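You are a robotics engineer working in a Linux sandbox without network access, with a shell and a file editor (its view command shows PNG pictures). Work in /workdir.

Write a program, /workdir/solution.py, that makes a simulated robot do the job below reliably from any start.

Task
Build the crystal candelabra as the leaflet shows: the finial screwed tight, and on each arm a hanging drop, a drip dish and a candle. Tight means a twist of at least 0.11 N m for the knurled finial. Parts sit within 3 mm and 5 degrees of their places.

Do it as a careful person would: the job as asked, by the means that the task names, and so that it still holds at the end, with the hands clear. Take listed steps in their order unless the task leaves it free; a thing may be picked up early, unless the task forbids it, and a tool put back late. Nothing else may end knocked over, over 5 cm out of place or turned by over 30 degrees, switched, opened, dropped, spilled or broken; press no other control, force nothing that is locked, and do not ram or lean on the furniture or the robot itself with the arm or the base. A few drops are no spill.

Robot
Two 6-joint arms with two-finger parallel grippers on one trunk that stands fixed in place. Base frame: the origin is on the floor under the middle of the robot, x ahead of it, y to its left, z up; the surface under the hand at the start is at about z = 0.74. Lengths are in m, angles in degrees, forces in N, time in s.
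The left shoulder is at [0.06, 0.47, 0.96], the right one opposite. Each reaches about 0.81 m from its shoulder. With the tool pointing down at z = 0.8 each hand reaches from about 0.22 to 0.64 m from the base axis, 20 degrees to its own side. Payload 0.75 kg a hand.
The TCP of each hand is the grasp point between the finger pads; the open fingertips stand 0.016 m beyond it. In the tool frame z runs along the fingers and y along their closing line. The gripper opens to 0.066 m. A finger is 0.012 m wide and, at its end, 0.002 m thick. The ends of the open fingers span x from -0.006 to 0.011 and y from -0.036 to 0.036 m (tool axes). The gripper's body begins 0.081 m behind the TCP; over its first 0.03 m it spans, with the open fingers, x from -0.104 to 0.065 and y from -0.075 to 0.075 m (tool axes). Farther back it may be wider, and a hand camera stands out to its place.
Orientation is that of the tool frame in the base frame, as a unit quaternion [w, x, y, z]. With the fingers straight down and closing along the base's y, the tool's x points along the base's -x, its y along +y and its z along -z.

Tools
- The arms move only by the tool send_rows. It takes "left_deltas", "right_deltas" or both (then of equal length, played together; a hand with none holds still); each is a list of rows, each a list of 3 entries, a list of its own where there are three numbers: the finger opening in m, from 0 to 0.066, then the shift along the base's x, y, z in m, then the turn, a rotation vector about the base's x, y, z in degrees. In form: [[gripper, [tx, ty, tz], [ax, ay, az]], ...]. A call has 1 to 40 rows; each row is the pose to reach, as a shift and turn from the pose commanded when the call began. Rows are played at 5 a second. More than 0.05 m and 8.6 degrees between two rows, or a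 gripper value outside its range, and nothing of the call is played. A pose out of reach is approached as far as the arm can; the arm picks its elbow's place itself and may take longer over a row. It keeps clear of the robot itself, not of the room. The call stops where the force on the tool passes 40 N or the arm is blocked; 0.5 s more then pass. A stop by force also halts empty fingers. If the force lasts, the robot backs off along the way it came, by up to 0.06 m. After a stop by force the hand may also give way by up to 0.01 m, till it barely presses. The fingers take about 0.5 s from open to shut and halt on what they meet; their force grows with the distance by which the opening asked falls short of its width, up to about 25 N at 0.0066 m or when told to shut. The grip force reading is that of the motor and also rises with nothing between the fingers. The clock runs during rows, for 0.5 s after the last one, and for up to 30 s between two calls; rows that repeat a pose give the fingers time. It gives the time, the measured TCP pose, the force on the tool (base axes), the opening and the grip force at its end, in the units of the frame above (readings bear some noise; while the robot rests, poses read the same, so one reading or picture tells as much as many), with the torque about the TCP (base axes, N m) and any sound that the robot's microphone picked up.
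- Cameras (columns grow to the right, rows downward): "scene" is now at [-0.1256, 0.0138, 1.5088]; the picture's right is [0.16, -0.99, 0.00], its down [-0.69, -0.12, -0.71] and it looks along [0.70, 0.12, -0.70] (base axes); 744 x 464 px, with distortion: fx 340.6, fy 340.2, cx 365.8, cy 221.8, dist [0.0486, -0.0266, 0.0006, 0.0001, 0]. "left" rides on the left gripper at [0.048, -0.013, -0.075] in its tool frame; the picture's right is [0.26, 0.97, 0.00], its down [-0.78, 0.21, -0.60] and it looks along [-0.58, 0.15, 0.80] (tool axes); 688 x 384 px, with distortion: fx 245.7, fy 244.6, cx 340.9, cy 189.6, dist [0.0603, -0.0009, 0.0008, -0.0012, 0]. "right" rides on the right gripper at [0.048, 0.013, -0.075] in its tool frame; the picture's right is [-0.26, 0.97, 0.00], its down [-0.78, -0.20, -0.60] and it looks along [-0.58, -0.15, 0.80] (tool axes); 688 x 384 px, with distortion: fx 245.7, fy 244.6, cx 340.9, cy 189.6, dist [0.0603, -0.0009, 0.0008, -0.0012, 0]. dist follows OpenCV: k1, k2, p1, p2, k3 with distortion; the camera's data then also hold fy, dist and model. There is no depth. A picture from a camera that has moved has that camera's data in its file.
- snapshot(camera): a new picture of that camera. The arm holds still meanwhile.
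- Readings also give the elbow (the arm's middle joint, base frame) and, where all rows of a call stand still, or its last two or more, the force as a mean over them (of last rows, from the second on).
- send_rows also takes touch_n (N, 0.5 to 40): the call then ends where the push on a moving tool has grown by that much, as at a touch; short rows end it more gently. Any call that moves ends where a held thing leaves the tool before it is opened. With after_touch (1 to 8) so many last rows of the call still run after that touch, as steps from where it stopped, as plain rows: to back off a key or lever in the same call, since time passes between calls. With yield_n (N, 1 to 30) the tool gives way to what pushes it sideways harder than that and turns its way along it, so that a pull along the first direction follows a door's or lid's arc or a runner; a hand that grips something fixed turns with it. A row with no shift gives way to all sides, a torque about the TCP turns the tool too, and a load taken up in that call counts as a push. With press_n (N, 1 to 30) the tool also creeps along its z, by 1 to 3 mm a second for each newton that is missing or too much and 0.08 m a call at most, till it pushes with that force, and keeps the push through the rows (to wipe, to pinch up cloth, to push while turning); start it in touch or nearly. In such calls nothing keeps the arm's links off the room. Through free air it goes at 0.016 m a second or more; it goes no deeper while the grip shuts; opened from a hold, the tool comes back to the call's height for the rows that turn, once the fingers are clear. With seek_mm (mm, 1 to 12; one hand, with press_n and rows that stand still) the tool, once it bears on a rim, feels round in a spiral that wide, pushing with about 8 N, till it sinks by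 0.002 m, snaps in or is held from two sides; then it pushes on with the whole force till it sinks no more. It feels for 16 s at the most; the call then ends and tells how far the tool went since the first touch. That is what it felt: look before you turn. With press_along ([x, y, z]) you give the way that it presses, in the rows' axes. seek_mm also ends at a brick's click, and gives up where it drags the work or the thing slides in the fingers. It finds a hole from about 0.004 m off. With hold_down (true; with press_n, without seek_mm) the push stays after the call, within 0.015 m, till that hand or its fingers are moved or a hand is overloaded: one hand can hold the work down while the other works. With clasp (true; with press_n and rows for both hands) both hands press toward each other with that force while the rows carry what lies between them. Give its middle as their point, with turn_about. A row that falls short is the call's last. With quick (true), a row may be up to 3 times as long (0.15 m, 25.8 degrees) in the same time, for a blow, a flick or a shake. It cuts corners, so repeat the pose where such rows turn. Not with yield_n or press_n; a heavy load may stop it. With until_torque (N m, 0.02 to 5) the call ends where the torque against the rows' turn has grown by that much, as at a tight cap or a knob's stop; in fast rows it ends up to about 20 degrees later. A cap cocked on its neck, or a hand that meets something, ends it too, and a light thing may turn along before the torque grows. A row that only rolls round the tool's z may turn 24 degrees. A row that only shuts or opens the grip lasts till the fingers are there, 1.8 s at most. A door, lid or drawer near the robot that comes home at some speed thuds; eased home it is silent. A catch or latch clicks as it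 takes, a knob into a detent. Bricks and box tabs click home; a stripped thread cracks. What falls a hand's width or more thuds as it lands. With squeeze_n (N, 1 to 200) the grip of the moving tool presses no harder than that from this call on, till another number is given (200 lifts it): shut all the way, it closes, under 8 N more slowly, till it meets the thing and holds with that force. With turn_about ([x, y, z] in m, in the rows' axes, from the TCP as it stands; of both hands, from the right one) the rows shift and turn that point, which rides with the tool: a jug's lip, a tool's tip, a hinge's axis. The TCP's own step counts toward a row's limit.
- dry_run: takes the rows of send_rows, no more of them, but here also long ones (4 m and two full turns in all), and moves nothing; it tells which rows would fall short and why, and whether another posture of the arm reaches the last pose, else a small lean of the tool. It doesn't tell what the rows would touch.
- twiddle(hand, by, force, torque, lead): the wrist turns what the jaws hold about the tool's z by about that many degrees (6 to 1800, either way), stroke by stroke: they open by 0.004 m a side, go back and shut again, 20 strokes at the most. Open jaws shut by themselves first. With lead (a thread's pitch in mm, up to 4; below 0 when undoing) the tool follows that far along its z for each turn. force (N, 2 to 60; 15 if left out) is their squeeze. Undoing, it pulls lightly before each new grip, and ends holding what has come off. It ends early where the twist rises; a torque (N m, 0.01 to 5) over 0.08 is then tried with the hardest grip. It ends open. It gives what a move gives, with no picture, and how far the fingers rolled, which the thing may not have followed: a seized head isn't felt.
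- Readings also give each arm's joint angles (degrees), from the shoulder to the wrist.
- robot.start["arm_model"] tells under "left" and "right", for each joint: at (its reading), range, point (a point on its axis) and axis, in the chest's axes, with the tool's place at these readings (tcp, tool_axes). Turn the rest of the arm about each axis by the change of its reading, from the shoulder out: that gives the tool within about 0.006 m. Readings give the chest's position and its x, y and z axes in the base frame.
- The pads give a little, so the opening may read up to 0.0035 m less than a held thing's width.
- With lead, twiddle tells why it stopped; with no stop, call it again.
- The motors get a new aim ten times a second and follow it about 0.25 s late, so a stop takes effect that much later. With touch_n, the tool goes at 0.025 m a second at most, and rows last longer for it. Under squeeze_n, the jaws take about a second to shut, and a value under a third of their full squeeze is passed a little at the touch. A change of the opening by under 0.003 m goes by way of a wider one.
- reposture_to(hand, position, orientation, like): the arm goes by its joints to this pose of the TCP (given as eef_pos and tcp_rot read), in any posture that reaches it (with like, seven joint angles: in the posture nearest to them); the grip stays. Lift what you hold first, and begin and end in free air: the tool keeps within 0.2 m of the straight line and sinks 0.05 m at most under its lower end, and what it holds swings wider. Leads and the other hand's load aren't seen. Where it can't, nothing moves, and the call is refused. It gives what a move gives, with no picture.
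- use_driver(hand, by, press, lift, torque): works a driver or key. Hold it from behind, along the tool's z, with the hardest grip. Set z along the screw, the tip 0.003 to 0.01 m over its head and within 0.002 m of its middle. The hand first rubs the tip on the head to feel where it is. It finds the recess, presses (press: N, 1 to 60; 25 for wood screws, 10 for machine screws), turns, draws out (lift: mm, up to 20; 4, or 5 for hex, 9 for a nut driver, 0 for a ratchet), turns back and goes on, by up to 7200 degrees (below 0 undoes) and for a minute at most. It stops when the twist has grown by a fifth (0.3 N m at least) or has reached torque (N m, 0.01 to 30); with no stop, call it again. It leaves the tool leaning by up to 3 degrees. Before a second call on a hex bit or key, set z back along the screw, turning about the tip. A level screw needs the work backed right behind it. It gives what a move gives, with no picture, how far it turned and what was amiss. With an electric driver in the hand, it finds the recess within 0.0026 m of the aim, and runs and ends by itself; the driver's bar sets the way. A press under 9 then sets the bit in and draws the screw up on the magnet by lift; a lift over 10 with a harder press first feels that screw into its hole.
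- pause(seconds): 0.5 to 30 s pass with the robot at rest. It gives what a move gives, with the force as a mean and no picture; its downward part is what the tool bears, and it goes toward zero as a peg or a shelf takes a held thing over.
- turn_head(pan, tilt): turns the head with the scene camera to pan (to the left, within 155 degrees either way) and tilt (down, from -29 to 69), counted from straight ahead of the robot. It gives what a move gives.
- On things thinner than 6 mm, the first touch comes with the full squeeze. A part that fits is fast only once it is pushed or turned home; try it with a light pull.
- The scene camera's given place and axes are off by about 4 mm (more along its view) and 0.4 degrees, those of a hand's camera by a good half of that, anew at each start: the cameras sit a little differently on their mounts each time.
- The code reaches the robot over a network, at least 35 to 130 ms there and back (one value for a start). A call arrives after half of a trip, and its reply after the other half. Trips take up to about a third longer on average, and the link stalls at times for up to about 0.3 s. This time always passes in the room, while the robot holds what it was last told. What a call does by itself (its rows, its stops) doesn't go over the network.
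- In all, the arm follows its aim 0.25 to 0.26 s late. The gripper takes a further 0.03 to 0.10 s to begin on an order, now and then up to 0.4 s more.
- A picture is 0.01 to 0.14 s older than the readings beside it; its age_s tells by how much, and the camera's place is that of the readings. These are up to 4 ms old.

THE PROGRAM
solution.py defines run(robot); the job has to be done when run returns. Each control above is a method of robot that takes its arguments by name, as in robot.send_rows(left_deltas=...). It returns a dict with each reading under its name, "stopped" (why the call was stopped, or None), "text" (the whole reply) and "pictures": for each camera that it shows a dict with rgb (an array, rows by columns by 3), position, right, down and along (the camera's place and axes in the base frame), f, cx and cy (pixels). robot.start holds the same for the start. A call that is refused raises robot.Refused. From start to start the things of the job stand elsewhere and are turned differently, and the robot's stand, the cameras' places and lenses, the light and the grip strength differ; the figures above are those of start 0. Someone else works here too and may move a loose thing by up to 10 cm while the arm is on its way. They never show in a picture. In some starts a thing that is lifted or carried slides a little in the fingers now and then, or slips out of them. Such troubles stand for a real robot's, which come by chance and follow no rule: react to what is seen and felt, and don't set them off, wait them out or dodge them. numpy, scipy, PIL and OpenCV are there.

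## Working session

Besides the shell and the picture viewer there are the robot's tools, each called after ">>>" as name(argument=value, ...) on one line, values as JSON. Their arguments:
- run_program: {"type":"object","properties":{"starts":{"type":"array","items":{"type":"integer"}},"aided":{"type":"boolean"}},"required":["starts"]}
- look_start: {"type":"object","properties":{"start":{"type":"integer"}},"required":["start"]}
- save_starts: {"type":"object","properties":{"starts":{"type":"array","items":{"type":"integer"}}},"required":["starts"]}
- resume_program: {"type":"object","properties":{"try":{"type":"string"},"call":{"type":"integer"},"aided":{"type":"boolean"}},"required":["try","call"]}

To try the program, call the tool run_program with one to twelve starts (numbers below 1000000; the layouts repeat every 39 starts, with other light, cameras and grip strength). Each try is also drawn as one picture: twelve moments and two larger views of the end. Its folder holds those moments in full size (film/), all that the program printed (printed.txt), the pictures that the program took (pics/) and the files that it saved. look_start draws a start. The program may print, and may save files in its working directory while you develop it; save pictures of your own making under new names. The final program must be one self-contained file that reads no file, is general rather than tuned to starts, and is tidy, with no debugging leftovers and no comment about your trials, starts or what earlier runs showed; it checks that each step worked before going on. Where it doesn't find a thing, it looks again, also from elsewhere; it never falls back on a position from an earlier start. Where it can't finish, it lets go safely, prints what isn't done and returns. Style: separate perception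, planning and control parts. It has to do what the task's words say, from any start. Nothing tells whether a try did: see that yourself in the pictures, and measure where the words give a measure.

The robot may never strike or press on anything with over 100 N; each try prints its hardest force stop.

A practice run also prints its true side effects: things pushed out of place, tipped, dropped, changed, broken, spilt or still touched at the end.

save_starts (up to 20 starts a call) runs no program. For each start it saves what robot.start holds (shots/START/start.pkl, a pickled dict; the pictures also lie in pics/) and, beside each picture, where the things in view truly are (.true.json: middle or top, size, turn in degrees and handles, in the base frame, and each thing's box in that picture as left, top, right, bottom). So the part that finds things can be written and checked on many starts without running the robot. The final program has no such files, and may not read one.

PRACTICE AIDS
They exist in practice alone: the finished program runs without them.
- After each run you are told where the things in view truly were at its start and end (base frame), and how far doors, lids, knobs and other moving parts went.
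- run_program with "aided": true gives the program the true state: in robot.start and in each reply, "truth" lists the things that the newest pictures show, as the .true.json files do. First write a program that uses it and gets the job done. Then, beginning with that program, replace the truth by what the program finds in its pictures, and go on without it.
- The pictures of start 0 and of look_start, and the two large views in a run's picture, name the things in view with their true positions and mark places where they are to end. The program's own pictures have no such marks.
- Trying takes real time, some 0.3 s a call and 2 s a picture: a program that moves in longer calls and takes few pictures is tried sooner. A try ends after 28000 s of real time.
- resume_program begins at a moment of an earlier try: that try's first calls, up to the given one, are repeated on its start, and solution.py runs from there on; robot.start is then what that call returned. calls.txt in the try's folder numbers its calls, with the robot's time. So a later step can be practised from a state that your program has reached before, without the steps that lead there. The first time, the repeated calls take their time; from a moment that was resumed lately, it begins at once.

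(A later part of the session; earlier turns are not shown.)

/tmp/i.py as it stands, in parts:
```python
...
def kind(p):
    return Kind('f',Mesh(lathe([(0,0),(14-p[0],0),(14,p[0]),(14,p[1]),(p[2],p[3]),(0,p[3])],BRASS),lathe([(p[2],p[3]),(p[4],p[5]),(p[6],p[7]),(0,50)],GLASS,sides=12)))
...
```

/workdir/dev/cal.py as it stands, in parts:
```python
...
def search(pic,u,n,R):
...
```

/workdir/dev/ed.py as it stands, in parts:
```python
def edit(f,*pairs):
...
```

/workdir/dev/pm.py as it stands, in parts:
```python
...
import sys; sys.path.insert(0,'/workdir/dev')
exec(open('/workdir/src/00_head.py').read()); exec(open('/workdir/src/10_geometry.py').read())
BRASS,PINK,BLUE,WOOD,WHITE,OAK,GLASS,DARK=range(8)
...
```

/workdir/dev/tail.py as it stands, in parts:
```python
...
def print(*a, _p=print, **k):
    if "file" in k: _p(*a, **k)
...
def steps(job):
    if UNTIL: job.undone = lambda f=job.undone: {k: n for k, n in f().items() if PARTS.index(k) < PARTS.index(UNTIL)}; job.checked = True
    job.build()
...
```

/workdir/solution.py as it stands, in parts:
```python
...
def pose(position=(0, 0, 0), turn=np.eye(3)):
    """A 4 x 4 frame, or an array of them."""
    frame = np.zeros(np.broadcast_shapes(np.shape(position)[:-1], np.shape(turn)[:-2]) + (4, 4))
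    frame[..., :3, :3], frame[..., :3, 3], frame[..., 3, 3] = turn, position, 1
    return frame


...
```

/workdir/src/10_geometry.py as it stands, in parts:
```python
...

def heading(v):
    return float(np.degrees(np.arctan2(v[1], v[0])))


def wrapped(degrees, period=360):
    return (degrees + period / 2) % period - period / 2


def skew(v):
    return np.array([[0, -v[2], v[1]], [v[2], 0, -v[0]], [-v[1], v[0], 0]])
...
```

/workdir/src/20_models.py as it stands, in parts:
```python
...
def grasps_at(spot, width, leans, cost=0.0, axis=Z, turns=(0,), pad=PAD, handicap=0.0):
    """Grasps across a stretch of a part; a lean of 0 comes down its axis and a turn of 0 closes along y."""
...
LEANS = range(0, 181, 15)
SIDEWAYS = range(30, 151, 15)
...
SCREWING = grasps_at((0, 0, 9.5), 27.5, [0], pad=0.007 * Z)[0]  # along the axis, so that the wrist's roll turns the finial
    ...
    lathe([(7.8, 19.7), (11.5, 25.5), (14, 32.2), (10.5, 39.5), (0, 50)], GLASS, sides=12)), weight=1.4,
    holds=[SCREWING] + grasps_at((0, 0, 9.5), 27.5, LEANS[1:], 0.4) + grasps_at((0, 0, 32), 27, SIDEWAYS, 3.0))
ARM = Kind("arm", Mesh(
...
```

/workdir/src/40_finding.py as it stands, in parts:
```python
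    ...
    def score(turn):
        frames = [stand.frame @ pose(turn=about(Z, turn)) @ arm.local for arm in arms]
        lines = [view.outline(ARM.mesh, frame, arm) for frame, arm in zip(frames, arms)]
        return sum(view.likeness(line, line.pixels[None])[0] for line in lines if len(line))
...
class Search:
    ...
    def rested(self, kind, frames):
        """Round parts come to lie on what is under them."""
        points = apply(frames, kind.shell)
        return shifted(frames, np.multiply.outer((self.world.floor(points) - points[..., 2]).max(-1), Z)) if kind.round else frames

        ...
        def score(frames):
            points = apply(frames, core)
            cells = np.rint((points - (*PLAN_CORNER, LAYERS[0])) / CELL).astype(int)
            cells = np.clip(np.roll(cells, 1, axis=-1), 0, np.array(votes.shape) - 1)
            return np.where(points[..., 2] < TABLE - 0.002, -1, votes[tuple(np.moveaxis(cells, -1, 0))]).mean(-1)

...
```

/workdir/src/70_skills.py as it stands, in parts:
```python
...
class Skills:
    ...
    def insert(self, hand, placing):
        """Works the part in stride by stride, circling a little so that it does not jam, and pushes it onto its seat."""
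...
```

```bash
cd /workdir && sed -n 340,700p src/50_planning.py
```

```text
        choices = [self.placings(limb, body.kind, [held], [seat], solids)[0] for seat in seats]
        return sorted([choice for choice in choices if np.isfinite(choice.cost)], key=lambda choice: choice.cost)

    def worth(self, kind, seats, solids, passes=2):
        """For each limb and grasp, the cost still to come once the part is held so, with up to so many hand-overs."""
        direct = {limb: np.array([choice.cost for choice in self.placings(limb, kind, kind.grasps, seats, solids)])
                  for limb in self.world.limbs.values()}

        def by_handover(later):
            chosen = np.r_[np.argsort(later)[:20], np.argsort(later)[20:120:4]]
            return HANDOVER_COST + kind.costs + np.min([np.where(kind.partners(k), later[k], np.inf) for k in chosen], axis=0)
        worth = direct
        for _ in range(passes):
            worth = {limb: np.minimum(direct[limb], by_handover(worth[self.other(limb)])) for limb in direct}
        return worth

    def picks(self, bodies, solids, worth=None):
        """Ways to take up one of these loose parts, as (choice, body), the cheapest first; worth tells what each leads to."""
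        options = []
        for method in (self.pickings, self.tight_pickings):
            for body, limb in itertools.product(bodies, self.world.limbs.values()):
                others = [solid for solid in solids if solid[1] is not body.local]
                for choice, later in zip(method(limb, body, others), worth[limb] if worth else body.kind.costs):
                    if np.isfinite(choice.cost):
                        choice.cost += min(later, RELAY_COST) + self.grudge(choice, body)
                        options.append((choice, body))
            if min_cost(options) < RELAY_COST + 2 * bool(worth) - 2:
                break
        return sorted(options, key=lambda option: option[0].cost)

    def best_picks(self, bodies, seats):
        """Ways to take up one of these loose parts for one of the seats, if any."""
        solids = self.solids(skip=bodies if len(bodies) == 1 else ())
        return self.picks(bodies, self.solids(), seats and self.worth(bodies[0].kind, seats, solids))

    def hindrances(self, cost, targets):
        """The loose parts near the targets that are better moved aside; cost(skip) rates the move without some of them."""
        apart = lambda body: min(length(body.middle - target.middle) for target in targets)
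        skip = sorted([body for body in self.loose(*PARTS) if body not in targets and apart(body) < 0.23 + targets[0].kind.mesh.radius],
                      key=apart, reverse=True)
        now = cost([])
        best = cost(skip) if now > CLEARING_COST + 3 else now
        if not best + CLEARING_COST < now:
            return []
        for body in list(skip):
            without = cost([other for other in skip if other is not body])
            if without < best + CLEARING_COST:
                skip.remove(body)
                best = without
        return skip

    def hindering(self, bodies):
        """The loose parts to be moved aside before one of these can be taken up."""
        return self.hindrances(lambda skip: min_cost(self.picks(bodies, self.solids(skip=skip))), bodies)

    def later_solids(self, kind):
        """The boards, and as much of the candelabra as will be there when this kind of part has its turn."""
        return ([(body.kind, body.frame) for body in self.world.all(ARM_BOARD, CANDLE_BOARD)]
                + [solid for solid in finished(self.site) if solid[0] not in PARTS[PARTS.index(kind) + (kind.count > 1):]])

    def overshadowed(self):
        """The loose parts that can be taken up now, and will be much harder to get at beside the candelabra."""
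        def worsens(body):
            later = min_cost(self.picks([body], self.later_solids(body.kind)))
            return later > RELAY_COST and min_cost(self.picks([body], self.solids())) < min(later - 3, 1.5 * RELAY_COST)
        return [body for body in self.loose(*PARTS) if length((body.middle - self.site[:3, 3])[:2]) < 0.32 and worsens(body)]

    def grudge(self, choice, body):
        """A cost for each earlier failure with much the same tool frame on this kind of part."""
        return sum(1.5 for kind, tool in self.failures if kind is body.kind and length(tool[:3, 3] - choice.tool[:3, 3]) < 0.02
                   and tool[:3, 2] @ choice.tool[:3, 2] > 0.95 and abs(tool[:3, 1] @ choice.tool[:3, 1]) > 0.9)

    def mendings(self, seat):
        """Ways to grip the part on a seat so as to work it in again, as (choice, part), the cheapest first."""
        kind, solids = seat.kind, [(body.kind, body.frame) for body in self.world.bodies if body is not seat.part]
        place = replace(seat, local=shifted(seat.part.local, 0.003 * Z * (kind is DROP)))  # the fingertips must clear the fork
        choices = [choice for limb in self.world.limbs.values() for choice in self.placings(limb, kind, kind.grasps, [place], solids)]
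        for choice in choices:
            choice.cost += self.grudge(choice, seat.part)
        return [(choice, seat.part) for choice in sorted(choices, key=lambda choice: choice.cost) if np.isfinite(choice.cost)]

    def outlook(self, frame, kinds):
        """How hard the hardest seats for these kinds of parts would be to reach with the stand at this frame.
        A seat that only one or two grasps reach counts as very hard."""
        stand = Body(STAND, frame)
        solids = [(body.kind, body.frame) for body in self.loose(ARM_BOARD, CANDLE_BOARD, CANDLE)]
        solids += [(STAND, frame), (COLUMN, frame @ SEATS[COLUMN])]
        if self.gaps(apply(frame @ np.array(SOCKETS), ARM.shell), 0, solids[:-2]).min() < 0.02:
            return np.inf

        def cost(kind, local):
            grasps = [SCREWING] if kind is FINIAL else kind.grasps
            costs = np.sort([choice.cost for limb in self.world.limbs.values()
                             for choice in self.placings(limb, kind, grasps, [Seat(kind, stand, local)], solids)])
            return np.minimum(costs[:min(3, len(grasps))], costs[0] + 9).mean()
        total = 3 * cost(FINIAL, SEATS[FINIAL]) if FINIAL in kinds else 0
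        solids += [(ARM, frame @ socket) for socket in SOCKETS]
        return total + sum(cost(kind, socket @ SEATS[kind]) for kind in {DISH} | {DROP} & set(kinds) for socket in SOCKETS)

    def in_the_way(self, stand, goal):
        """The loose parts that the stand would meet on its way to the goal."""
        track = np.linspace(stand.frame[:2, 3], goal[:2, 3], 12)[1:]
        return [body for body in self.loose(*PARTS) if length((goal - stand.frame)[:2, 3]) > 0
                and np.linalg.norm(apply(body.frame, body.kind.shell)[:, None, :2] - track, axis=-1).min() < FOOT + 0.006]

    def mounted(self, stand, shift):
        """The solids of the parts on the stand, once it has been shifted."""
        return [(body.kind, shifted(body.frame, shift)) for body in self.world.all(*PARTS) if body.root is stand]

    def possible_shifts(self, stand, shifts):
        """Those shifts of the stand that keep it between the boards and off the table's edge, and the effort of each."""
        boards = self.world.all(ARM_BOARD, CANDLE_BOARD)
        drops = apply(stand.frame @ np.array(SOCKETS) @ SEATS[DROP] @ pose(short_of(DROP, WAITING)), DROP.shell)
        front = max(FOOT + max(0.245, min(apply(board.frame, board.kind.mesh.vertices)[:, 0].min() for board in boards)),
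                    PLATFORM_EDGE + 0.008 + stand.frame[0, 3] - drops[..., 0].min())
        tracks = stand.frame[:3, 3] + shifts[:, None] * np.linspace(0.25, 1, 7)[:, None]
        beside = np.min([np.linalg.norm(np.maximum(np.abs(apply(inverse(board.frame), tracks)[..., :2]) - BOARD_HALF, 0),
                                        axis=-1).min(1) for board in boards], axis=0) - FOOT
        effort = 5 * np.linalg.norm(shifts, axis=1) + 3 * shortfall(beside, 0.025) + 20 * np.maximum(0.36 - tracks[:, -1, 0], 0)
        possible = (beside > 0.008) & (tracks[:, -1, 0] > front) & (np.linalg.norm(shifts, axis=1) > 0.019)
        return shifts[possible], effort[possible]

    def sweeps(self, stand, shift):
        """Whether the parts on the stand would meet anything if it were shifted."""
        shells = [apply(frame, kind.shell) for share in (0.5, 1) for kind, frame in self.mounted(stand, share * shift)]
        return bool(shells) and self.gaps(np.concatenate(shells), 0, self.solids(stand)) < 0.012

    def stand_goal(self, stand, kinds, may_stay=True):
        """Where the stand should be for the seats of these kinds of parts to be within easy reach."""
        here = self.outlook(stand.frame, kinds) if may_stay else np.inf
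        if here < 9:
            return stand.frame
        shifts, effort = self.possible_shifts(stand, np.array(list(itertools.product(
            np.arange(-0.27, 0.061, 0.01), np.arange(-0.15, 0.151, 0.015), [0]))))
        places = stand.frame[:3, 3] + shifts
        reach = np.min([np.linalg.norm((places - shoulder(side))[:, :2], axis=1) for side in SIDES], axis=0)
        options = [(here - 2.5, stand.frame)]
        for k in np.argsort(effort + 80 * np.maximum(reach - 0.535, 0) + 25 * np.maximum(places[:, 0] - 0.36, 0))[::4]:
            goal = shifted(stand.frame, shifts[k])
            hold = np.inf if self.sweeps(stand, shifts[k]) else self.stand_leg(stand, goal, self.loose(*PARTS))[0]
            if np.isfinite(hold):
                options.append((self.outlook(goal, kinds) + effort[k] + 2 * len(self.in_the_way(stand, goal)) + hold / 5, goal))
            if len(options) > 10:
                break
        return min(options, key=lambda option: option[0])[1]

    def freeing_site(self, stand, bodies, kinds):
        """Where the stand should go so that one of these parts can be taken up; None if that is not needed or of no help."""
        now = min_cost(self.picks(bodies, self.solids()))
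        if now < RELAY_COST + 2:
            return None
        options = [(now, None)]
        ways = turns_about(2, np.arange(0, 360, 30)) @ X
        for shift, effort in zip(*self.possible_shifts(stand, np.concatenate([far * ways for far in (0.04, 0.07, 0.1)]))):
            goal = shifted(stand.frame, shift)
            if not self.sweeps(stand, shift) and not set(self.in_the_way(stand, goal)) & set(bodies):
                short = shift - 0.01 * unit(shift)
                cost = min_cost(self.picks(bodies, self.solids(stand) + [(STAND, shifted(stand.frame, short))]
                                           + self.mounted(stand, short)))
                if cost < RELAY_COST + 4:
                    options.append((cost + 3 * effort + min_cost(self.stand_holds(stand, goal)) / 2
                                    + min(self.outlook(goal, kinds), 16) / 4, goal))
        return min(options, key=lambda option: option[0])[1]

    def stand_holds(self, stand, goal, skip=()):
        """Ways to grip the stand's stem that last all the way to the goal, as (choice, stand), the cheapest first."""
        shift, options = goal[:3, 3] - stand.frame[:3, 3], []
        tools = gripping(STAND, stand.frame, STAND.grasps)
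        ends = [[shifted(tools, way), backed(shifted(tools, way), STANDOFF)] for way in (0 * shift, shift)]
        stages = ends[0] + ends[1] + [shifted(tools, shift / 2), shifted(tools, shift + 0.03 * unit(shift))]
        for limb in self.world.limbs.values():
            costs = np.max([self.rate(limb, STAND.grasps, stages, self.solids(stand, skip))] + [
                self.rate(limb, STAND.grasps, end, self.mounted(stand, way)) for end, way in zip(ends, (0 * shift, shift))], axis=0)
            for choice in self.cheapest(limb, STAND.grasps, costs, tools):
                if np.isfinite(choice.cost):
                    arm = limb.side, limb.joints_for(choice.tool)[0], PAD
                    lag = np.radians(strain(*arm, DRAG * unit(shift))) @ levers(*arm)
                    choice.cost += self.grudge(choice, stand) + (length(lag) / 0.04) ** 2
                    options.append((choice, stand))
        return sorted(options, key=lambda option: option[0].cost)

    def stand_leg(self, stand, site, skip=()):
        """The stand's way to a site, or half of it if no grasp lasts well: the cost, the end, and the ways to grip."""
        way, legs = (site - stand.frame)[:3, 3], []
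        for share in (1, 0.5) if length(way) > 0.06 else (1,):
            goal = shifted(stand.frame, share * way)
            holds = self.stand_holds(stand, goal, skip)
            legs.append((min_cost(holds) + 10 * (1 - share), goal, holds))
        return min(legs, key=lambda leg: leg[0])

    def free_spots(self, body):
        """Level spots with room for the body, off the stand's way, and how crowded each is."""
        spots = np.array(list(itertools.product(np.arange(0.24, 0.66, 0.025), np.arange(-0.5, 0.51, 0.025), [0])))
        extent = 0.018 if body.kind in (CANDLE, COLUMN) else min(body.kind.mesh.radius, 0.035)
        patches = spots[:, None] + np.r_[[0 * X], turns_about(2, np.arange(0, 360, 30)) @ X * (extent + 0.006)]
        floors = self.world.floor(patches)
        spots[:, 2], patches[..., 2] = floors[:, 0], floors + 0.02
        beside = self.off_track(spots) - extent
        free = ((np.ptp(floors, axis=1) == 0) & self.world.on_the_table(patches).all(1) & (beside > FOOT + 0.02)
                & (self.gaps(patches, 0, self.solids(body.parent)) > 0.012))
        crowding = 3 * shortfall(beside, 0.22) + sum(
            3 * shortfall(np.linalg.norm((spots - other.middle)[:, :2], axis=1), 0.2) ** 2 for other in self.loose(*PARTS))
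        return spots[free], crowding[free]

    def off_track(self, points):
        """How far points are from the line between the stand and its site."""
        stand = self.world.all(STAND)[0].frame
        track = np.linspace(stand[:2, 3], (stand if self.site is None else self.site)[:2, 3], 12)
        return np.linalg.norm(points[:, None, :2] - track, axis=-1).min(1)

    def resting_places(self, limb, body, seats=()):
        """Ways to set the held body down where it is in nobody's way and is easy to take up again, the cheapest first.
        Where the hand cannot bring it to lie steadily, it is let go aslant, with its lowest point on the table."""
        aslant = (turns_about(2, np.arange(0, 360, 30))[:, None, None] @ turns_about(1, 180 - np.arange(0, 61, 20))[:, None]
                  @ turns_about(2, np.arange(0, 360, 90))).reshape(-1, 3, 3) @ body.local[:3, :3]
        heights = aslant[:, 2] @ body.kind.mesh.middle - (body.kind.mesh.vertices @ aslant[:, 2].T).min(0)
        return (self.rests(limb, body, seats, *body.kind.steady_turns)
                or self.rests(limb, body, seats, aslant, 5 + 150 * heights))

    def rests(self, limb, body, seats, turns, doubts):
        kind, (spots, crowding) = body.kind, self.free_spots(body)
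        if not len(spots):
            return []
        feet = turns @ kind.mesh.middle * [1, 1, 0] + np.outer((kind.mesh.vertices @ turns[:, 2].T).min(0) - 0.001, Z)
        frames = pose(spots[:, None] - feet, turns)
        tools, solids = frames @ inverse(body.local), self.solids(limb)
        grasps = [Grasp(None, limb.opening, cost) for cost in crowding]
        stages = [tools, backed(tools, 0.025), backed(tools, 0.05), shifted(tools, LIFT * Z)]
        costs = (self.rate(limb, grasps, stages, solids) + doubts).ravel()
        choices, worth = [], seats and self.worth(kind, seats, solids)
        later = self.later_solids(kind) + [(other.kind, other.frame) for other in self.loose(*PARTS)]
        for index in np.argsort(costs)[:min(np.isfinite(costs).sum(), 3000)]:
            frame, tool = frames.reshape(-1, 4, 4)[index], tools.reshape(-1, 4, 4)[index]
            points = apply(frame, kind.shell)
            if (all(length((tool - choice.tool)[:3, 3]) > 0.07 for choice in choices) and np.ptp(self.world.floor(points)) == 0
                    and self.world.on_the_table(points).all() and self.off_track(points).min() > FOOT + 0.015
                    and self.gaps(points[None] + 0.012 * Z, 0, solids)[0] > 0.008):
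                again = min(min_cost(self.picks([Body(kind, frame)], later, worth)), 20)
                choices.append(Choice(costs[index] + again, limb, None, tool))
                if len(choices) == 8:
                    break
        return sorted(choices, key=lambda choice: choice.cost)

    def handover(self, giver, body, worth):
        """The cheapest way to pass the held body on: the taker's choice and the giver's tool frame, or None."""
        taker, kind, held = self.other(giver), body.kind, inverse(body.local)
        mine = working_hand(giver.opening)
        mine = np.concatenate([np.c_[apply(backed(held, back), mine[:, :3]), mine[:, 3]] for back in (0, 0.03)])
        options, worth = [], np.minimum(worth, 2 * RELAY_COST + kind.costs)
        for index in np.argsort(worth):
            grasp = kind.grasps[index]
            tools, yours = kind.spins @ grasp.frame, working_hand(grasp.width)
            gaps = np.min([sphere_gaps(apply(backed(tools, back), yours[:, :3]), yours[:, 3], mine[:, :3], mine[:, 3])
                           for back in (0, 0.03)], axis=0)
            costs = worth[index] + 3 * shortfall(gaps, 0.014) ** 2 + 0.5 * (1 + tools[:, :3, 2] @ held[:3, 2])
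            options += [(costs[k], index, tools[k]) for k in np.argsort(costs)[:3] if gaps[k] > HAND_GAP]
            if len(options) > 80:
                break
        best = None
        for cost, index, tool in sorted(options, key=lambda option: option[0]):
            if best is not None and cost + 0.5 > best[0].cost:
                break
            extra, frame = self.meeting(giver, body, tool, kind.grasps[index])
            if np.isfinite(extra) and (best is None or cost + extra < best[0].cost):
                best = Choice(cost + extra, taker, kind.grasps[index], frame @ tool), frame @ held
        return best

    def meeting(self, giver, body, tool, grasp):
        """Where a part is best held out for the other hand, whose tool is given in the part's frame."""
        taker, held = self.other(giver), inverse(body.local)
        across = unit(held[:3, 2] - tool[:3, 2])
        toward = unit(shoulder(taker.side) - shoulder(giver.side))
        turns = (turns_about(2, np.array([-20, 0, 20]))[:, None, None] @ turns_about(0, np.array([-25, 0, 25]))[:, None]
                 @ turns_about(1, np.arange(0, 360, 30)) @ aligning(across, toward)).reshape(-1, 3, 3)
        spots = np.array(list(itertools.product((0.36, 0.45), (-0.2, -0.1, 0, 0.1, 0.2), (0.93, 1.02, 1.12))))
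        frames = pose(spots[:, None] - turns @ body.kind.mesh.middle, turns).reshape(-1, 4, 4)
        hands = [(giver, held, giver.opening + SPARE), (taker, tool, grasp.opening)]
        solved = [limb.joints_for(np.array([frames @ local, backed(frames @ local, STANDOFF)])) for limb, local, _ in hands]
        room = np.min([np.where(np.abs(joints[1] - joints[0]).max(1) < 35, room.min(0), -1) for joints, room in solved], axis=0)
        costs = 2 * shortfall(room, 20) ** 2 + 2 * (frames[:, 2, 3] - 0.9)
        costs += np.abs(solved[0][0][0] - giver.joints).max(1) / 400 + self.random.uniform(0, 0.15, len(costs))
        chosen = np.argsort(np.where(room > 3, costs, np.inf))[:min(150, (room > 3).sum())]
        if not len(chosen):
            return np.inf, None
        solids = self.solids(giver)
        gaps = np.min([self.arm_gaps(limb, joints[:, chosen], opening, solids).min(0)
                       for (limb, _, opening), (joints, _) in zip(hands, solved)]
                      + [self.gaps(apply(frames[chosen], body.kind.shell), 0, solids, self.room)], axis=0)
        costs = np.where(gaps > 0.02, costs[chosen], np.inf)
        return costs.min(), frames[chosen[costs.argmin()]]

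    def screwings(self, finial):
        """For each hand that can, a way to grip the finial from above with the wrist in its middle; the best first."""
        options, tools = [], gripping(FINIAL, finial.frame, [SCREWING])
        for limb in self.world.limbs.values():
            costs = self.rate(limb, [SCREWING], [tools, backed(tools, 0.05)], self.solids(skip=[finial]))
            options += self.cheapest(limb, [SCREWING], costs + np.abs(limb.joints_for(tools)[0][..., 5]) / 100, tools)
        return sorted([choice for choice in options if np.isfinite(choice.cost)], key=lambda choice: choice.cost)

    def roll_range(self, limb, skip):
        """How far the wrist can roll either way, from its middle, without the hand meeting anything."""
        rolls = np.arange(10, 131, 10)
        joints = np.tile(limb.joints, (2, len(rolls), 1))
        joints[..., 5] = [rolls, -rolls]
        free = (self.arm_gaps(limb, joints, 0.045, self.solids(skip=skip)) > 0.008).all(0)
        return max(10 * np.cumprod(free).sum() - 10, 40)

    def viewpoints(self, limb, point, distances, dislike, busy=np.zeros((0, 4))):
        """Free postures from which the hand's camera sees the point, the best first. dislike(eyes) rates places for the
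        camera, and the busy spheres are kept clear of."""
        mount = self.world.cameras[limb.side].local
        grids = np.meshgrid(np.arange(10, 101, 15), np.arange(0, 360, 20), np.arange(0, 360, 45), distances)
        leans, turns, rolls, distances = (grid.ravel() for grid in grids)
        turn = turns_about(2, turns) @ turns_about(1, 180 - leans) @ turns_about(2, rolls)
        sight = unit(mount[:3, 2] - 0.35 * mount[:3, 1])  # the picture's upper half is free of the fingers
        eyes = point - distances[:, None] * (turn @ sight)
        joints, room = limb.joints_for(pose(eyes - turn @ mount[:3, 3], turn))
        costs = shortfall(room, 15) + np.abs((joints - limb.joints) * [1, 1, 1, 0.5, 0.5, 0.3]).max(1) / 100 + 8 * distances
        eyes, joints, costs = eyes[room > 3], joints[room > 3], costs[room > 3]
        if not len(joints):
            return joints
        lines = point + (eyes[:, None] - point) * np.linspace(0.25, 0.9, 12)[:, None]
        costs += dislike(eyes) + 2.5 * shortfall(self.gaps(lines, 0, self.solids(limb)), 0.015)
        joints = joints[np.argsort(costs)[:400]]
        free = self.travel_gaps(limb, joints, WIDE_OPEN) > 0.025
        if len(busy):
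            free &= sphere_gaps(*limb.spheres(joints, WIDE_OPEN), busy[:, :3], busy[:, 3]) > 0.04
        return joints[free]

    def lookouts(self, limb, point, distance, sights):
        """Viewpoints that look down on a low point or aslant at a high one, and not along the earlier sights."""
        def dislike(eyes):
            ways = unit(point - eyes)
            slope = 3 * np.maximum(ways[:, 2] + 0.8, 0) if point[2] < TABLE + 0.085 else 5 * (ways[:, 2] + 0.45) ** 2
            return slope + sum(4 * ramp(ways @ sight, 0.75, 1) for sight in sights)
        return self.viewpoints(limb, point, [distance, 1.3 * distance], dislike)

    def side_views(self, worker, placing):
        """Viewpoints for the free hand that show a part's way into its seat from the side, past the working hand."""
        kind, hover = placing.body.kind, placing.tool(short_of(placing.body.kind, 0))
        seated = placing.tool(np.zeros(3))
        tools = np.array([hover, placing.tool(short_of(kind, WAITING)), (hover + seated) / 2, seated, backed(seated, 0.05)])
        centres, radii = worker.spheres(worker.joints_for(tools)[0], worker.opening + 0.006)
        hands = [np.c_[each, radii] for each in centres]
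        loads = [np.insert(apply(tool @ placing.body.local, kind.shell[::4]), 3, 0, axis=1) for tool in tools]
        marks = kind.core[np.argsort(np.linalg.norm(kind.core - TIPS[kind], axis=1))[:40:4]]
        marks, point = apply(hover @ placing.body.local, marks), apply(hover, placing.tip)
        own = unit(point - apply(hover, self.world.cameras[worker.side].local[:3, 3]))

        def dislike(eyes):
            ways = unit(point - eyes)
            return (3 * (ways @ placing.way) ** 2 + 2 * (ways[:, 2] + 0.4) ** 2 + 3 * ramp(np.abs(ways @ own), 0.5, 1)
                    + 5 * screened(eyes, marks, hands[0]).mean(1))
        return self.viewpoints(self.other(worker), point, [0.17, 0.22, 0.28, 0.35], dislike, np.concatenate(hands + loads))
```

```bash
cd /workdir && export OMP_NUM_THREADS=1 OPENBLAS_NUM_THREADS=1 && python - <<'E'
import sys; sys.path.insert(0,'dev'); from ed import edit
edit('src/10_geometry.py',('''def heading(v):
    return float(np.degrees(np.arctan2(v[1], v[0])))


def wrapped(degrees, period=360):
    return (degrees + period / 2) % period - period / 2


''',''))
edit('src/20_models.py',('''    holds=[SCREWING] + grasps_at((0, 0, 9.5), 27.5, LEANS[1:], 0.4) + grasps_at((0, 0, 32), 27, SIDEWAYS, 3.0))''',
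'''    holds=[replace(SCREWING, handicap=1)] + grasps_at((0, 0, 9.5), 27.5, LEANS[1:], 0.4)
    + grasps_at((0, 0, 32), 27, SIDEWAYS, 3.0))'''))
E
grep -n "SCREWING" src/*; head -30 dev/tail.py; head -20 dev/dry.py; head -12 dev/fin.py; ls dev; cat dev/lib.py | head -30
```

```text
src/20_models.py:186:SCREWING = grasps_at((0, 0, 9.5), 27.5, [0], pad=0.007 * Z)[0]  # along the axis, so that the wrist's roll turns the finial
src/20_models.py:190:    holds=[replace(SCREWING, handicap=1)] + grasps_at((0, 0, 9.5), 27.5, LEANS[1:], 0.4)
src/50_planning.py:431:            grasps = [SCREWING] if kind is FINIAL else kind.grasps
src/50_planning.py:633:        options, tools = [], gripping(FINIAL, finial.frame, [SCREWING])
src/50_planning.py:635:            costs = self.rate(limb, [SCREWING], [tools, backed(tools, 0.05)], self.solids(skip=[finial]))
src/50_planning.py:636:            options += self.cheapest(limb, [SCREWING], costs + np.abs(limb.joints_for(tools)[0][..., 5]) / 100, tools)
src/70_skills.py:443:        joints = hand.limb.joints_for(place @ SCREWING.frame)[0]
src/70_skills.py:445:        hand.settle(pose(apply(place, SCREWING.frame[:3, 3]), aligning(hand.limb.frame[:3, 2], -place[:3, 2])
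src/70_skills.py:448:        gripped, start = hand.limb.opening > SCREWING.width - 0.005, hand.limb.joints[5]


# ---- development only ----
import pickle, time, traceback, sys, io, os, functools
_LOG = open("log.txt", "w") if "OFFLINE" not in globals() else sys.stdout
np.set_printoptions(precision=1, suppress=True, linewidth=200)
def LOG(*a):
    print(f"[{REC.count if REC else 0}]", *a, file=_LOG, flush=True)
REC = None
MAXCALLS, MAXWALL = 1400, 5400
class Rec:
    def __init__(s, r, count=0):
        s._r = r; s.start = r.start; s.Refused = r.Refused; s.count = count; s.file = open("calls.pkl", "wb"); s.last = r.start
        pickle.dump(("start", {"count": count}, r.start), s.file); s.truth = {}; s.first = count; s.t0 = time.time()
    def __getattr__(s, n):
        def f(**k):
            s.count += 1
            if s.count - s.first > MAXCALLS or time.time() - s.t0 > MAXWALL: raise TimeoutError('budget')
            try: out = getattr(s._r, n)(**k)
            except s.Refused as e:
                LOG("REFUSED", n, e); pickle.dump((n, k, str(e)), s.file); raise
            slim = dict(out); slim["pictures"] = {c: {a: b for a, b in d.items() if a != "rgb"} for c, d in (out.get("pictures") or {}).items()}
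            pickle.dump((n, k, slim), s.file); s.file.flush()
            if n != "snapshot": s.last = out
            if out.get("truth"): s.truth = out["truth"]
            if out.get("stopped"): LOG("stopped:", out["stopped"])
            for line in out.get("text", "").splitlines():
                if "sound" in line.lower() or "heard" in line.lower(): LOG("SOUND", line[:200])
            return out
        return f
"""python dev/dry.py S1 S2 ... [-v]: kinematic smoke test (perfect perception, no physics) of the whole job"""
import sys; sys.path.insert(0,'/workdir/dev')
OFFLINE=True
from lib import all_truth,truth_frame as _tf,NAMES as _N
import glob,json
for _f in sorted(glob.glob('/workdir/src/[0-9]*.py'))+['/workdir/dev/tail.py']: exec(compile(open(_f).read(),_f,'exec'))
VERB='-v' in sys.argv
EV=[]
_L=LOG
def LOG(*a):
    if a[0] in ('>','SETBACK','  witness','  witness NONE','  no route'): EV.append(a)
    if VERB: _L(*a)
KN={k.name:k for k in (STAND,ARM_BOARD,CANDLE_BOARD)+PARTS}
def lead(side,joints,directions,weight): return directions*np.full(6,1e-4)
class R:
    count=0; last={}; truth={}
def _init(rig,robot):
    rig.world=World({k:(parked(k),0.066) for k in SIDES}); rig.hands={}
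    for side in SIDES:
        h=Hand.__new__(Hand); h.rig,h.side,h.limb=rig,side,rig.world.limbs[side]
"""python dev/fin.py RUNPREFIX : last true offsets of mounted parts from their nominal places"""
import sys; sys.path.insert(0,'/workdir/dev')
from lib import *
def report(r):
    C=load_calls(r); last={}
    for i,(n,k,o) in enumerate(C):
        if not isinstance(o,dict) or not o.get('truth'): continue
        T=o['truth']; T=T['things'] if isinstance(T,dict) else T
        st=[t for t in T if 'stand' in t['name']]
        if not st: continue
        S=truth_frame(st[0])[1]
        for t in T:
ba.pkl
ba.py
base0.py
bd.py
build.py
cal.py
cam0.py
colplot.py
colstat.pkl
colstat.py
dead.py
dry.py
e1.py
e2.py
e3.py
e4.py
e5.py
e6.py
e7.py
e8.py
ed.py
ent.py
ev.py
feas.py
feas2.py
fin.py
fing.py
fr.py
gapinfo.py
grab.py
gs.py
hull.py
hull2.py
jarm.py
jd.py
kerr.pkl
kin0.py
lay.py
leaflets.pkl
lg.py
lib.py
mont.py
moves.py
pm.py
rec.py
replay.py
rf.py
sfm.py
t1.py
t2.py
t3.py
t4.py
t5.py
tail.py
top.py
tr.py
truecams.pkl
why.py
wt.py
x1.py
x2.py
x3.py
x4.py
x5.py
import glob,sys,pickle,json,time
sys.path.insert(0,'/workdir/dev')
for _f in sorted(glob.glob('/workdir/src/[0-9]*.py')): exec(compile(open(_f).read(),_f,'exec'))
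from mont import mont
NAMES={'scroll arm':ARM,'candelabra stand':STAND,'pink glass column':COLUMN,'knurled finial':FINIAL,'pink drip dish':DISH,'cream candle':CANDLE,'crystal drop':DROP,'arm board':ARM_BOARD,'candle board':CANDLE_BOARD}
def all_truth(s):
    T={}
    for c in ['scene','left','right']:
        for t in json.load(open(f'/workdir/shots/{s}/pics/000_{c}.true.json'))['things']: T[(t['name'],tuple(t['centre']))]=t
    return list(T.values())
def truth_frame(t):
    k=NAMES[t['name']]; R=about(Z,t['yaw']-(30 if k is STAND else 0))
    R=R@(about(Y,t['tilt']) if k is ARM and t['tilt']<8 else about(X,t['tilt']))
    mid={CANDLE:[0,0,0.061],ARM_BOARD:[0,0,.024],CANDLE_BOARD:[0,0,.024]}.get(k,k.mesh.middle)
    return k,pose(np.array(t['centre'])-R@mid,R)
def load_calls(d):
    out=[]; f=open(f'/workdir/runs/{d}/calls.pkl','rb')
    while True:
        try: out.append(pickle.load(f))
        except (EOFError,pickle.UnpicklingError): break
    files=sorted([p for p in glob.glob(f'/workdir/runs/{d}/pics/*.png') if '/000_' not in p],key=lambda p:int(p.split('/')[-1].split('_')[0]))
    snaps=[c for c in out if c[0]=='snapshot']
    for (n,k,o),p in zip(snaps,files[len(files)-len(snaps):] if len(files)>len(snaps)+1 else files):
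        assert k['camera'] in p,(p,k); o['pictures'][k['camera']]['file']=p
    return out
def call_picture(d,i,c,data):
    if 'rgb' not in data:
        data=dict(data); data['rgb']=cv2.imread(data['file'])[...,::-1].copy()
    return data
np.set_printoptions(precision=2,suppress=True,linewidth=200)
```

```bash
cd /workdir && cat > dev/tidy.py <<'E'
import ast,glob,re,collections
src="".join(open(f).read() for f in sorted(glob.glob('/workdir/src/[0-9]*.py')))
t=ast.parse(src)
uses=collections.Counter()
for n in ast.walk(t):
    if isinstance(n,ast.Name) and isinstance(n.ctx,ast.Load): uses[n.id]+=1
    if isinstance(n,ast.Attribute) and isinstance(n.ctx,ast.Load): uses[n.attr]+=1
for n in ast.walk(t):
    if isinstance(n,(ast.FunctionDef,ast.ClassDef)) and not uses[n.name] and not n.name.startswith('__'): print('unused def',n.name,n.lineno)
    if isinstance(n,ast.Name) and isinstance(n.ctx,ast.Store) and not uses[n.id] and n.id!='_': print('unused name',n.id,n.lineno)
    if isinstance(n,ast.Attribute) and isinstance(n.ctx,ast.Store) and not uses[n.attr]: print('unused attr',n.attr,n.lineno)
    if isinstance(n,(ast.Import,ast.ImportFrom)):
        for a in n.names:
            if not uses[(a.asname or a.name)]: print('unused import',a.name)
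    if isinstance(n,ast.FunctionDef):
        loads={m.id for m in ast.walk(n) if isinstance(m,ast.Name) and isinstance(m.ctx,ast.Load)}
        for a in n.args.args:
            if a.arg not in loads and a.arg!='self': print('unused arg',n.name,a.arg)
        for m in ast.walk(n):
            if isinstance(m,ast.Name) and isinstance(m.ctx,ast.Store) and m.id not in loads and m.id!='_': print('unused local',n.name,m.id)
L=src.splitlines()
print(len(L),'lines; longest',max(map(len,L)),'>120:',sum(len(l)>120 for l in L),'>130:',sum(len(l)>130 for l in L))
for i,l in enumerate(L):
    if re.search(r'\b(run \d|start \d|trial|debug|TODO|earlier run)',l): print(i,l)
E
python dev/tidy.py; cat src/40_finding.py
```

```text
unused local votes layer
unused local votes layer
unused name layer 1322
unused name layer 1323
3044 lines; longest 138 >120: 102 >130: 16
1370             trials = self.rested(kind, pose(middles + steps[..., :3] - turns @ kind.mesh.middle, turns))
1371             frames = trials[np.arange(len(frames)), score(trials).argmax(1)]


# ======================================================================================================================
# Perception: finding things
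# ======================================================================================================================

LAYERS = TABLE + CELL * np.arange(0.5, 42)


def find_boards(view):
    """The two boards, as (kind, frame): the rectangles that are bluest inside and least blue around.
    The one with more blocks in the right places is the candle board."""
    warmth = view.picture.warmth
    blue = ramp(np.percentile(warmth, 1) - warmth, -0.16, -0.08)
    plan, turns = view.from_above(blue, BOARD_TOP), np.arange(-180.0, 0)
    offsets, places = (np.moveaxis(np.indices(shape), 0, -1) * CELL for shape in ((151, 151), PLAN_SHAPE))

    def match(turn):
        beyond = (np.abs((offsets - offsets[75, 75]) @ about(Z, turn)[:2, :2]) - BOARD_HALF).max(-1)
        inside, around = beyond < 0, np.abs(beyond - 0.008) < 0.008
        return cv2.filter2D(plan, -1, inside / inside.sum() - around / around.sum(), borderType=cv2.BORDER_CONSTANT)
    scores, frames = np.array([match(turn) for turn in turns]), []
    for _ in range(2):
        k, row, column = np.unravel_index(scores.argmax(), scores.shape)
        if scores[k, row, column] < 0.25:
            return []
        frames.append(pose((*(PLAN_CORNER + places[row, column]), TABLE), about(Z, turns[k])))
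        scores[:, np.linalg.norm(places - places[row, column], axis=-1) < 2 * BOARD_HALF[0]] = 0
    blocks = np.array([holder[:3, 3] + 0.015 * Z for kind in (DROP, CANDLE) for holder in HOLDERS[kind]])
    frames.sort(key=lambda frame: sample(blue, view.pixels(apply(frame, blocks))[None]).mean())
    return list(zip((CANDLE_BOARD, ARM_BOARD), frames))


def find_leaflet(view):
    """The frame at the middle of the leaflet's lower edge, with z up the card: where paper meets the table."""
    grid = lambda ys, zs: np.array(list(itertools.product([0], ys, zs)))
    across, lean = np.linspace(-0.95, 0.95, 16) * LEAFLET_HALF, about(Y, LEAFLET_LEAN)
    face = grid(across, [0.006, 0.016, 0.03]) @ lean.T
    around = np.r_[grid(across, [0.006, 0.016]) @ about(Y, -90).T,
                   grid(np.array([-1.15, -1.06, 1.06, 1.15]) * LEAFLET_HALF, [0.01, 0.03, 0.05]) @ lean.T]
    places = np.array(list(itertools.product(np.arange(0.5, 0.86, 0.008), np.arange(-0.25, 0.36, 0.02), [TABLE])))
    frames = pose(places[:, None], turns_about(2, np.arange(-18, 19, 3))).reshape(-1, 4, 4)
    warmth = view.picture.warmth
    wood = np.percentile(view.from_above(warmth, TABLE)[100:200, 150:350], 70)
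    paper = ramp(wood - warmth, 0.04, 0.16) * ramp(warmth, -0.15, -0.05) * (1 - view.picture.cues[SHADE])
    on, off = (sample(paper, view.pixels(apply(frames, points))).mean(1) for points in (face, around))
    return frames[np.argmax(on - off)] @ pose(turn=lean)


def find_stand(view):
    """The place on the table where the stand's outline matches best."""
    steps = np.array(list(itertools.product(*[np.arange(-0.05, 0.05, 0.004)] * 2, [0])))
    options = []
    for x, y in itertools.product(np.arange(0.3, 0.71, 0.1), np.arange(-0.4, 0.51, 0.1)):
        line = view.outline(STAND.mesh, pose((x, y, TABLE)))
        if len(line) > 30:
            places = steps + (x, y, TABLE)
            scores = view.likeness(line, view.pixels(places[:, None] + line.points)) / len(line)
            options.append((scores.max(), places[scores.argmax()]))
    return pose(max(options, key=lambda option: option[0])[1])


def socket_turn(views, stand):
    """By how much the stand must be turned for its sockets to lie on the dark spots of the hub, and how dark they are."""
    turns = np.arange(-60, 60, 2.0)
    spots = np.concatenate([apply(socket, np.outer([-0.003, 0, 0.003], X)) for socket in SOCKETS])
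    points = apply(stand.frame @ pose(turn=turns_about(2, turns)), spots)
    darkness = np.zeros(len(turns))
    for view in views:
        pixels = view.pixels(points)
        depths = apply(view.to_camera, points)[..., 2]
        seen = view.picture.shows(pixels) & ~view.hidden(pixels.reshape(-1, 2), depths.ravel(), np.zeros((0, 3, 3)),
                                                         stand).reshape(depths.shape)
        if seen.mean() > 0.5:
            light = sample(view.picture.lab[..., 0], pixels)
            darkness += (seen * (1 - light / np.median(light[seen]))).mean(1)
    return turns[darkness.argmax()], darkness.max()


def arms_turn(view, stand, arms):
    """By how much the stand must be turned for the arms on it to match the picture."""
    def score(turn):
        frames = [stand.frame @ pose(turn=about(Z, turn)) @ arm.local for arm in arms]
        lines = [view.outline(ARM.mesh, frame, arm) for frame, arm in zip(frames, arms)]
        return sum(view.likeness(line, line.pixels[None])[0] for line in lines if len(line))
    half = 60 if len(arms) == 3 else 180
    return max(np.arange(-half, half, 2.0), key=score)


@dataclass
class Verdict:
    weight: float  # above zero if the part may well be there, and the higher the more edges it explains
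    merit: float  # from 0 to 1
    fit: Fit


class Search:
    """Finds loose parts: colours in several pictures vote for cells over the table, and edges decide on the poses."""

    def __init__(self, world, pictures, without=()):
        self.world, self.views = world, [world.view(picture, without) for picture in pictures]
        self.free = [view.picture.valid.astype(np.uint8) for view in self.views]
        for view, free in zip(self.views, self.free):
            pixels = np.moveaxis(np.indices(free.shape)[::-1], 0, -1)
            free[view.picture.rays(pixels) @ view.frame[2, :3] > 0] = 0
            for screen in view.screens.values():
                self.explain(free, *screen)
            for ball in view.balls[view.balls[:, 2] > 0.02]:
                cv2.circle(free, view.picture.project(ball[:3]).astype(int).tolist(),
                           int(view.picture.focal[0] * ball[3] / ball[2]), 0, -1)

    @staticmethod
    def explain(free, facets, materials):
        """Takes the pixels of a known thing out of the vote; parts may lie on the boards."""
        for corners in np.rint(np.clip(facets[materials != BLUE, :, :2], -3e4, 3e4)).astype(np.int32):
            cv2.fillConvexPoly(free, corners, 0)

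    def votes(self, material):
        """For each cell, from -1 to 1, how well the pictures agree that it holds an unknown thing of this material."""
        total = np.zeros((len(LAYERS),) + PLAN_SHAPE + (2,), np.float32)
        for view, free in zip(self.views, self.free):
            cue = view.picture.likely(material)
            image = np.dstack([2 * cue - 1, np.ones_like(cue)]) * cv2.erode(free, np.ones((3, 3), np.uint8))[..., None]
            for layer, height in zip(total, LAYERS):
                layer += view.from_above(image, height)
        votes = total[..., 0] / (total[..., 1] + 1.2)
        if material == CREAM:  # paper and china have the same colour, but are bulky
            votes -= 5 * np.maximum(ndimage.uniform_filter(np.maximum(votes, 0), 19) - 0.12, 0)
        return votes

    def spots(self, votes, most=8):
        """The middles of the densest clusters of votes."""
        cells = np.pad(np.maximum(votes - 0.15, 0), [(0, -size % 3) for size in votes.shape])
        density = ndimage.gaussian_filter(cells.reshape(-1, 3, cells.shape[1] // 3, 3, cells.shape[2] // 3, 3).mean((1, 3, 5)), 0.7)
        peaks = np.argwhere((density == ndimage.maximum_filter(density, 3)) & (density > 0.012))
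        peaks = peaks[np.argsort(-density[tuple(peaks.T)])]
        places = np.roll(3 * peaks + 1, -1, axis=1) * CELL + (*PLAN_CORNER, LAYERS[0])
        return places[self.world.near_the_work(places)][:most]

    def rested(self, kind, frames):
        """Round parts come to lie on what is under them."""
        points = apply(frames, kind.shell)
        return shifted(frames, np.multiply.outer((self.world.floor(points) - points[..., 2]).max(-1), Z)) if kind.round else frames

    def lookalikes(self, kind, frame):
        """Other ways round in which a round part may lie where it seems to be: end for end, and upright."""
        turns, middle = np.array([frame[:3, :3] @ about(X, 180), np.eye(3)]), kind.core.mean(0)
        frames = pose(apply(frame, middle) - turns @ middle, turns)
        return [frames[0], self.rested(kind, frames[1])] if kind.round else []

    def proposals(self, kind, turns, wobble):
        """Poses near these turns that put the part's body into the votes, the best first."""
        votes = self.votes(kind.material)
        spots, core, random = self.spots(votes), kind.core, np.random.default_rng(0)
        if not len(spots):
            return []

        def score(frames):
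            points = apply(frames, core)
            cells = np.rint((points - (*PLAN_CORNER, LAYERS[0])) / CELL).astype(int)
            cells = np.clip(np.roll(cells, 1, axis=-1), 0, np.array(votes.shape) - 1)
            return np.where(points[..., 2] < TABLE - 0.002, -1, votes[tuple(np.moveaxis(cells, -1, 0))]).mean(-1)

        thickest = core[(np.linalg.norm(core - core[:, None], axis=-1) < 0.016).sum(1).argmax()]
        frames = self.rested(kind, pose(spots[:, None] - turns @ thickest, turns).reshape(-1, 4, 4))
        frames = distinct(kind, frames[np.argsort(-score(frames))[:400]], 0.012, 40)
        for size in np.geomspace(1, 0.2, 10):
            steps = random.normal(size=(len(frames), 30, 6)) * size * np.r_[[0.005] * 3, wobble]
            steps[:, 0] = 0
            spins = Rotation.from_rotvec(steps[..., 3:].reshape(-1, 3)).as_matrix().reshape(len(frames), -1, 3, 3)
            turns = spins @ frames[:, None, :3, :3]
            middles = apply(frames, kind.mesh.middle[None])
            trials = self.rested(kind, pose(middles + steps[..., :3] - turns @ kind.mesh.middle, turns))
            frames = trials[np.arange(len(frames)), score(trials).argmax(1)]
        scores = score(frames)
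        order = np.argsort(-scores)
        return list(distinct(kind, frames[order[scores[order] > -0.15]], 0.012, 10))

    def verdict(self, kind, guess, spread):
        """The fit from this guess in the nearest views, and how good it is."""
        middle = apply(guess, kind.mesh.middle)
        views = sorted(self.views, key=lambda view: length(view.frame[:3, 3] - middle) - view.picture.shows(view.pixels(middle)))
        fit = fit_model(kind, guess, spread, views[:5])
        if fit is None:
            return Verdict(-1, 0, None)
        points = apply(fit.frame, kind.shell)
        afloat = ramp(abs((points[:, 2] - self.world.floor(points)).min()), 0.003, 0.008)
        odd = afloat + kind.round * (fit.frame[2, 2] < -0.7) + 2 * ramp(fit.glass, 0.45, 0.15)
        merit = fit.support * fit.colour ** 0.7 * fit.points / (fit.points + 5) * 0.85 ** odd
        return Verdict((merit - 0.4) * fit.points ** 0.3, merit, fit)

    def ranked(self, kind, guesses):
        verdicts = [self.verdict(kind, guess, spread_of(2.5, 0.15 / kind.mesh.radius)) for guess in guesses]
        return sorted([verdict for verdict in verdicts if verdict.weight > 0], key=lambda verdict: -verdict.weight)

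    def move(self, body, fit):
        base = np.eye(4) if body.parent is None else body.parent.frame
        self.world.place(body, inverse(base) @ fit.frame, spread_of(0.01, 0.01))
        self.world.loosen(body, spread_of(2.5, 0.06 / body.kind.mesh.radius) + 4 * np.linalg.inv(
            fit.information + np.linalg.inv(spread_of(5, 5))))

    def accept(self, kind, fit, sure=False):
        if self.world.missing(kind) and not self.world.crowded(kind, fit.frame):
            body = self.world.add(kind, fit.frame, np.eye(6))
            body.sure = sure
            self.move(body, fit)
            for view, free in zip(self.views, self.free):
                if view.may_show(kind.mesh, fit.frame):
                    view.screens[body] = view.facets(kind.mesh, fit.frame)
                    self.explain(free, *view.screens[body])

    def in_holders(self, kind):
        for board in self.world.all(ARM_BOARD if kind is ARM else CANDLE_BOARD):
            for holder in HOLDERS[kind]:
                verdict = self.verdict(kind, board.frame @ holder, spread_of([2, 2, 1], 2))
                if verdict.merit > 0.4:
                    self.accept(kind, verdict.fit, True)

    def anywhere(self, kind, attitude, enough):
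        """Takes the fits that explain the most edges first, and tries again with what is left."""
        wanted = None
        while 0 < self.world.missing(kind) != wanted:
            wanted = self.world.missing(kind)
            verdicts = self.ranked(kind, self.proposals(kind, *attitude))
            verdicts += self.ranked(kind, [frame for verdict in verdicts[:4] for frame in self.lookalikes(kind, verdict.fit.frame)])
            for verdict in sorted(verdicts, key=lambda verdict: -verdict.weight):
                if verdict.merit > enough:
                    self.accept(kind, verdict.fit)

    def reconsider(self, body, guesses, margin=0.0):
        """Moves a known part to a better fit, if one of the guesses leads to one whose merit is higher by the margin.
        Returns the best merit, 0 if the part fits nowhere."""
        verdicts = self.ranked(body.kind, [body.frame, *guesses])
        if not verdicts:
            return 0
        best, body.misses = verdicts[0], 0
        clear = not margin or best.merit > max(self.verdict(body.kind, body.frame, spread_of(1, 1)).merit, 0.4) + margin
        if clear and len(distinct(body.kind, np.array([body.frame, best.fit.frame]), 0.006, 2)) == 2:
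            self.move(body, best.fit)
        return best.merit

    def reconsider_loose(self, body):
        middle = body.kind.core.mean(0)
        near = [frame for frame in self.proposals(body.kind, *body.kind.attitudes[0])
                if length(apply(frame - body.frame, middle)) < 0.03]
        return self.reconsider(body, near + self.lookalikes(body.kind, body.frame))

    def unexplained(self):
        """Spots that have the colour of a missing part."""
        materials = {kind.material for kind in PARTS if self.world.missing(kind)}
        return [spot for material in sorted(materials) for spot in self.spots(self.votes(material), 3)]

    def run(self, enough):
        for kind in HOLDERS:
            if self.world.missing(kind):
                self.in_holders(kind)
        for rarity, kind in itertools.product((0, 1), (ARM, COLUMN, DISH, FINIAL, DROP, CANDLE)):
            if rarity < len(kind.attitudes):
                self.anywhere(kind, kind.attitudes[rarity], enough + 0.08 * rarity)


def distinct(kind, frames, apart, most):
    """The frames, without those that put the part much where an earlier one does."""
    marks = apply(frames, kind.mesh.middle + kind.mesh.radius * (np.array([Z, -Z]) if kind.round else np.r_[np.eye(3), [-X]]))
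    chosen, free = [], np.ones(len(frames), bool)
    while free.any() and len(chosen) < most:
        chosen.append(free.argmax())
        free &= np.linalg.norm(marks - marks[chosen[-1]], axis=-1).max(1) > apart
    return frames[chosen]
```

```bash
cd /workdir && export OMP_NUM_THREADS=1 OPENBLAS_NUM_THREADS=1 && python - <<'E'
import sys; sys.path.insert(0,'dev'); from ed import edit
edit('src/40_finding.py',('''            trials = self.rested(kind, pose(middles + steps[..., :3] - turns @ kind.mesh.middle, turns))
            frames = trials[np.arange(len(frames)), score(trials).argmax(1)]''','''            moved = self.rested(kind, pose(middles + steps[..., :3] - turns @ kind.mesh.middle, turns))
            frames = moved[np.arange(len(frames)), score(moved).argmax(1)]'''))
H='''def heading(v): return float(np.degrees(np.arctan2(v[1], v[0])))
def wrapped(degrees, period=360): return (degrees + period / 2) % period - period / 2
'''
s=open('dev/lib.py').read(); open('dev/lib.py','w').write(s+"\n"+H)
s=open('dev/tail.py').read(); open('dev/tail.py','w').write(s.replace("REC = None\n","REC = None\n"+H,1))
E
(python dev/dry.py 37 9 > /tmp/d1 2>&1 &) ; python dev/dry.py 38 16 > /tmp/d2 2>&1; sleep 20; cat /tmp/d1 /tmp/d2 | cut -c1-260; python dev/build.py; cp -r src backup/src_026; cp solution.py backup/solution_026.py
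```

```text
37 ok missing [] calls 587 rows 5194 pass 2 down 0 slide 0 nowit 0 noroute 0 tight 2 cpu75 []
9 ok missing [] calls 679 rows 5989 pass 4 down 1 slide 2 nowit 0 noroute 0 tight 1 cpu94 []
38 ok missing [] calls 628 rows 5504 pass 2 down 1 slide 1 nowit 0 noroute 0 tight 1 cpu86 []
16 ok missing [] calls 675 rows 5905 pass 3 down 2 slide 1 nowit 0 noroute 0 tight 0 cpu101 []
3044 lines
```

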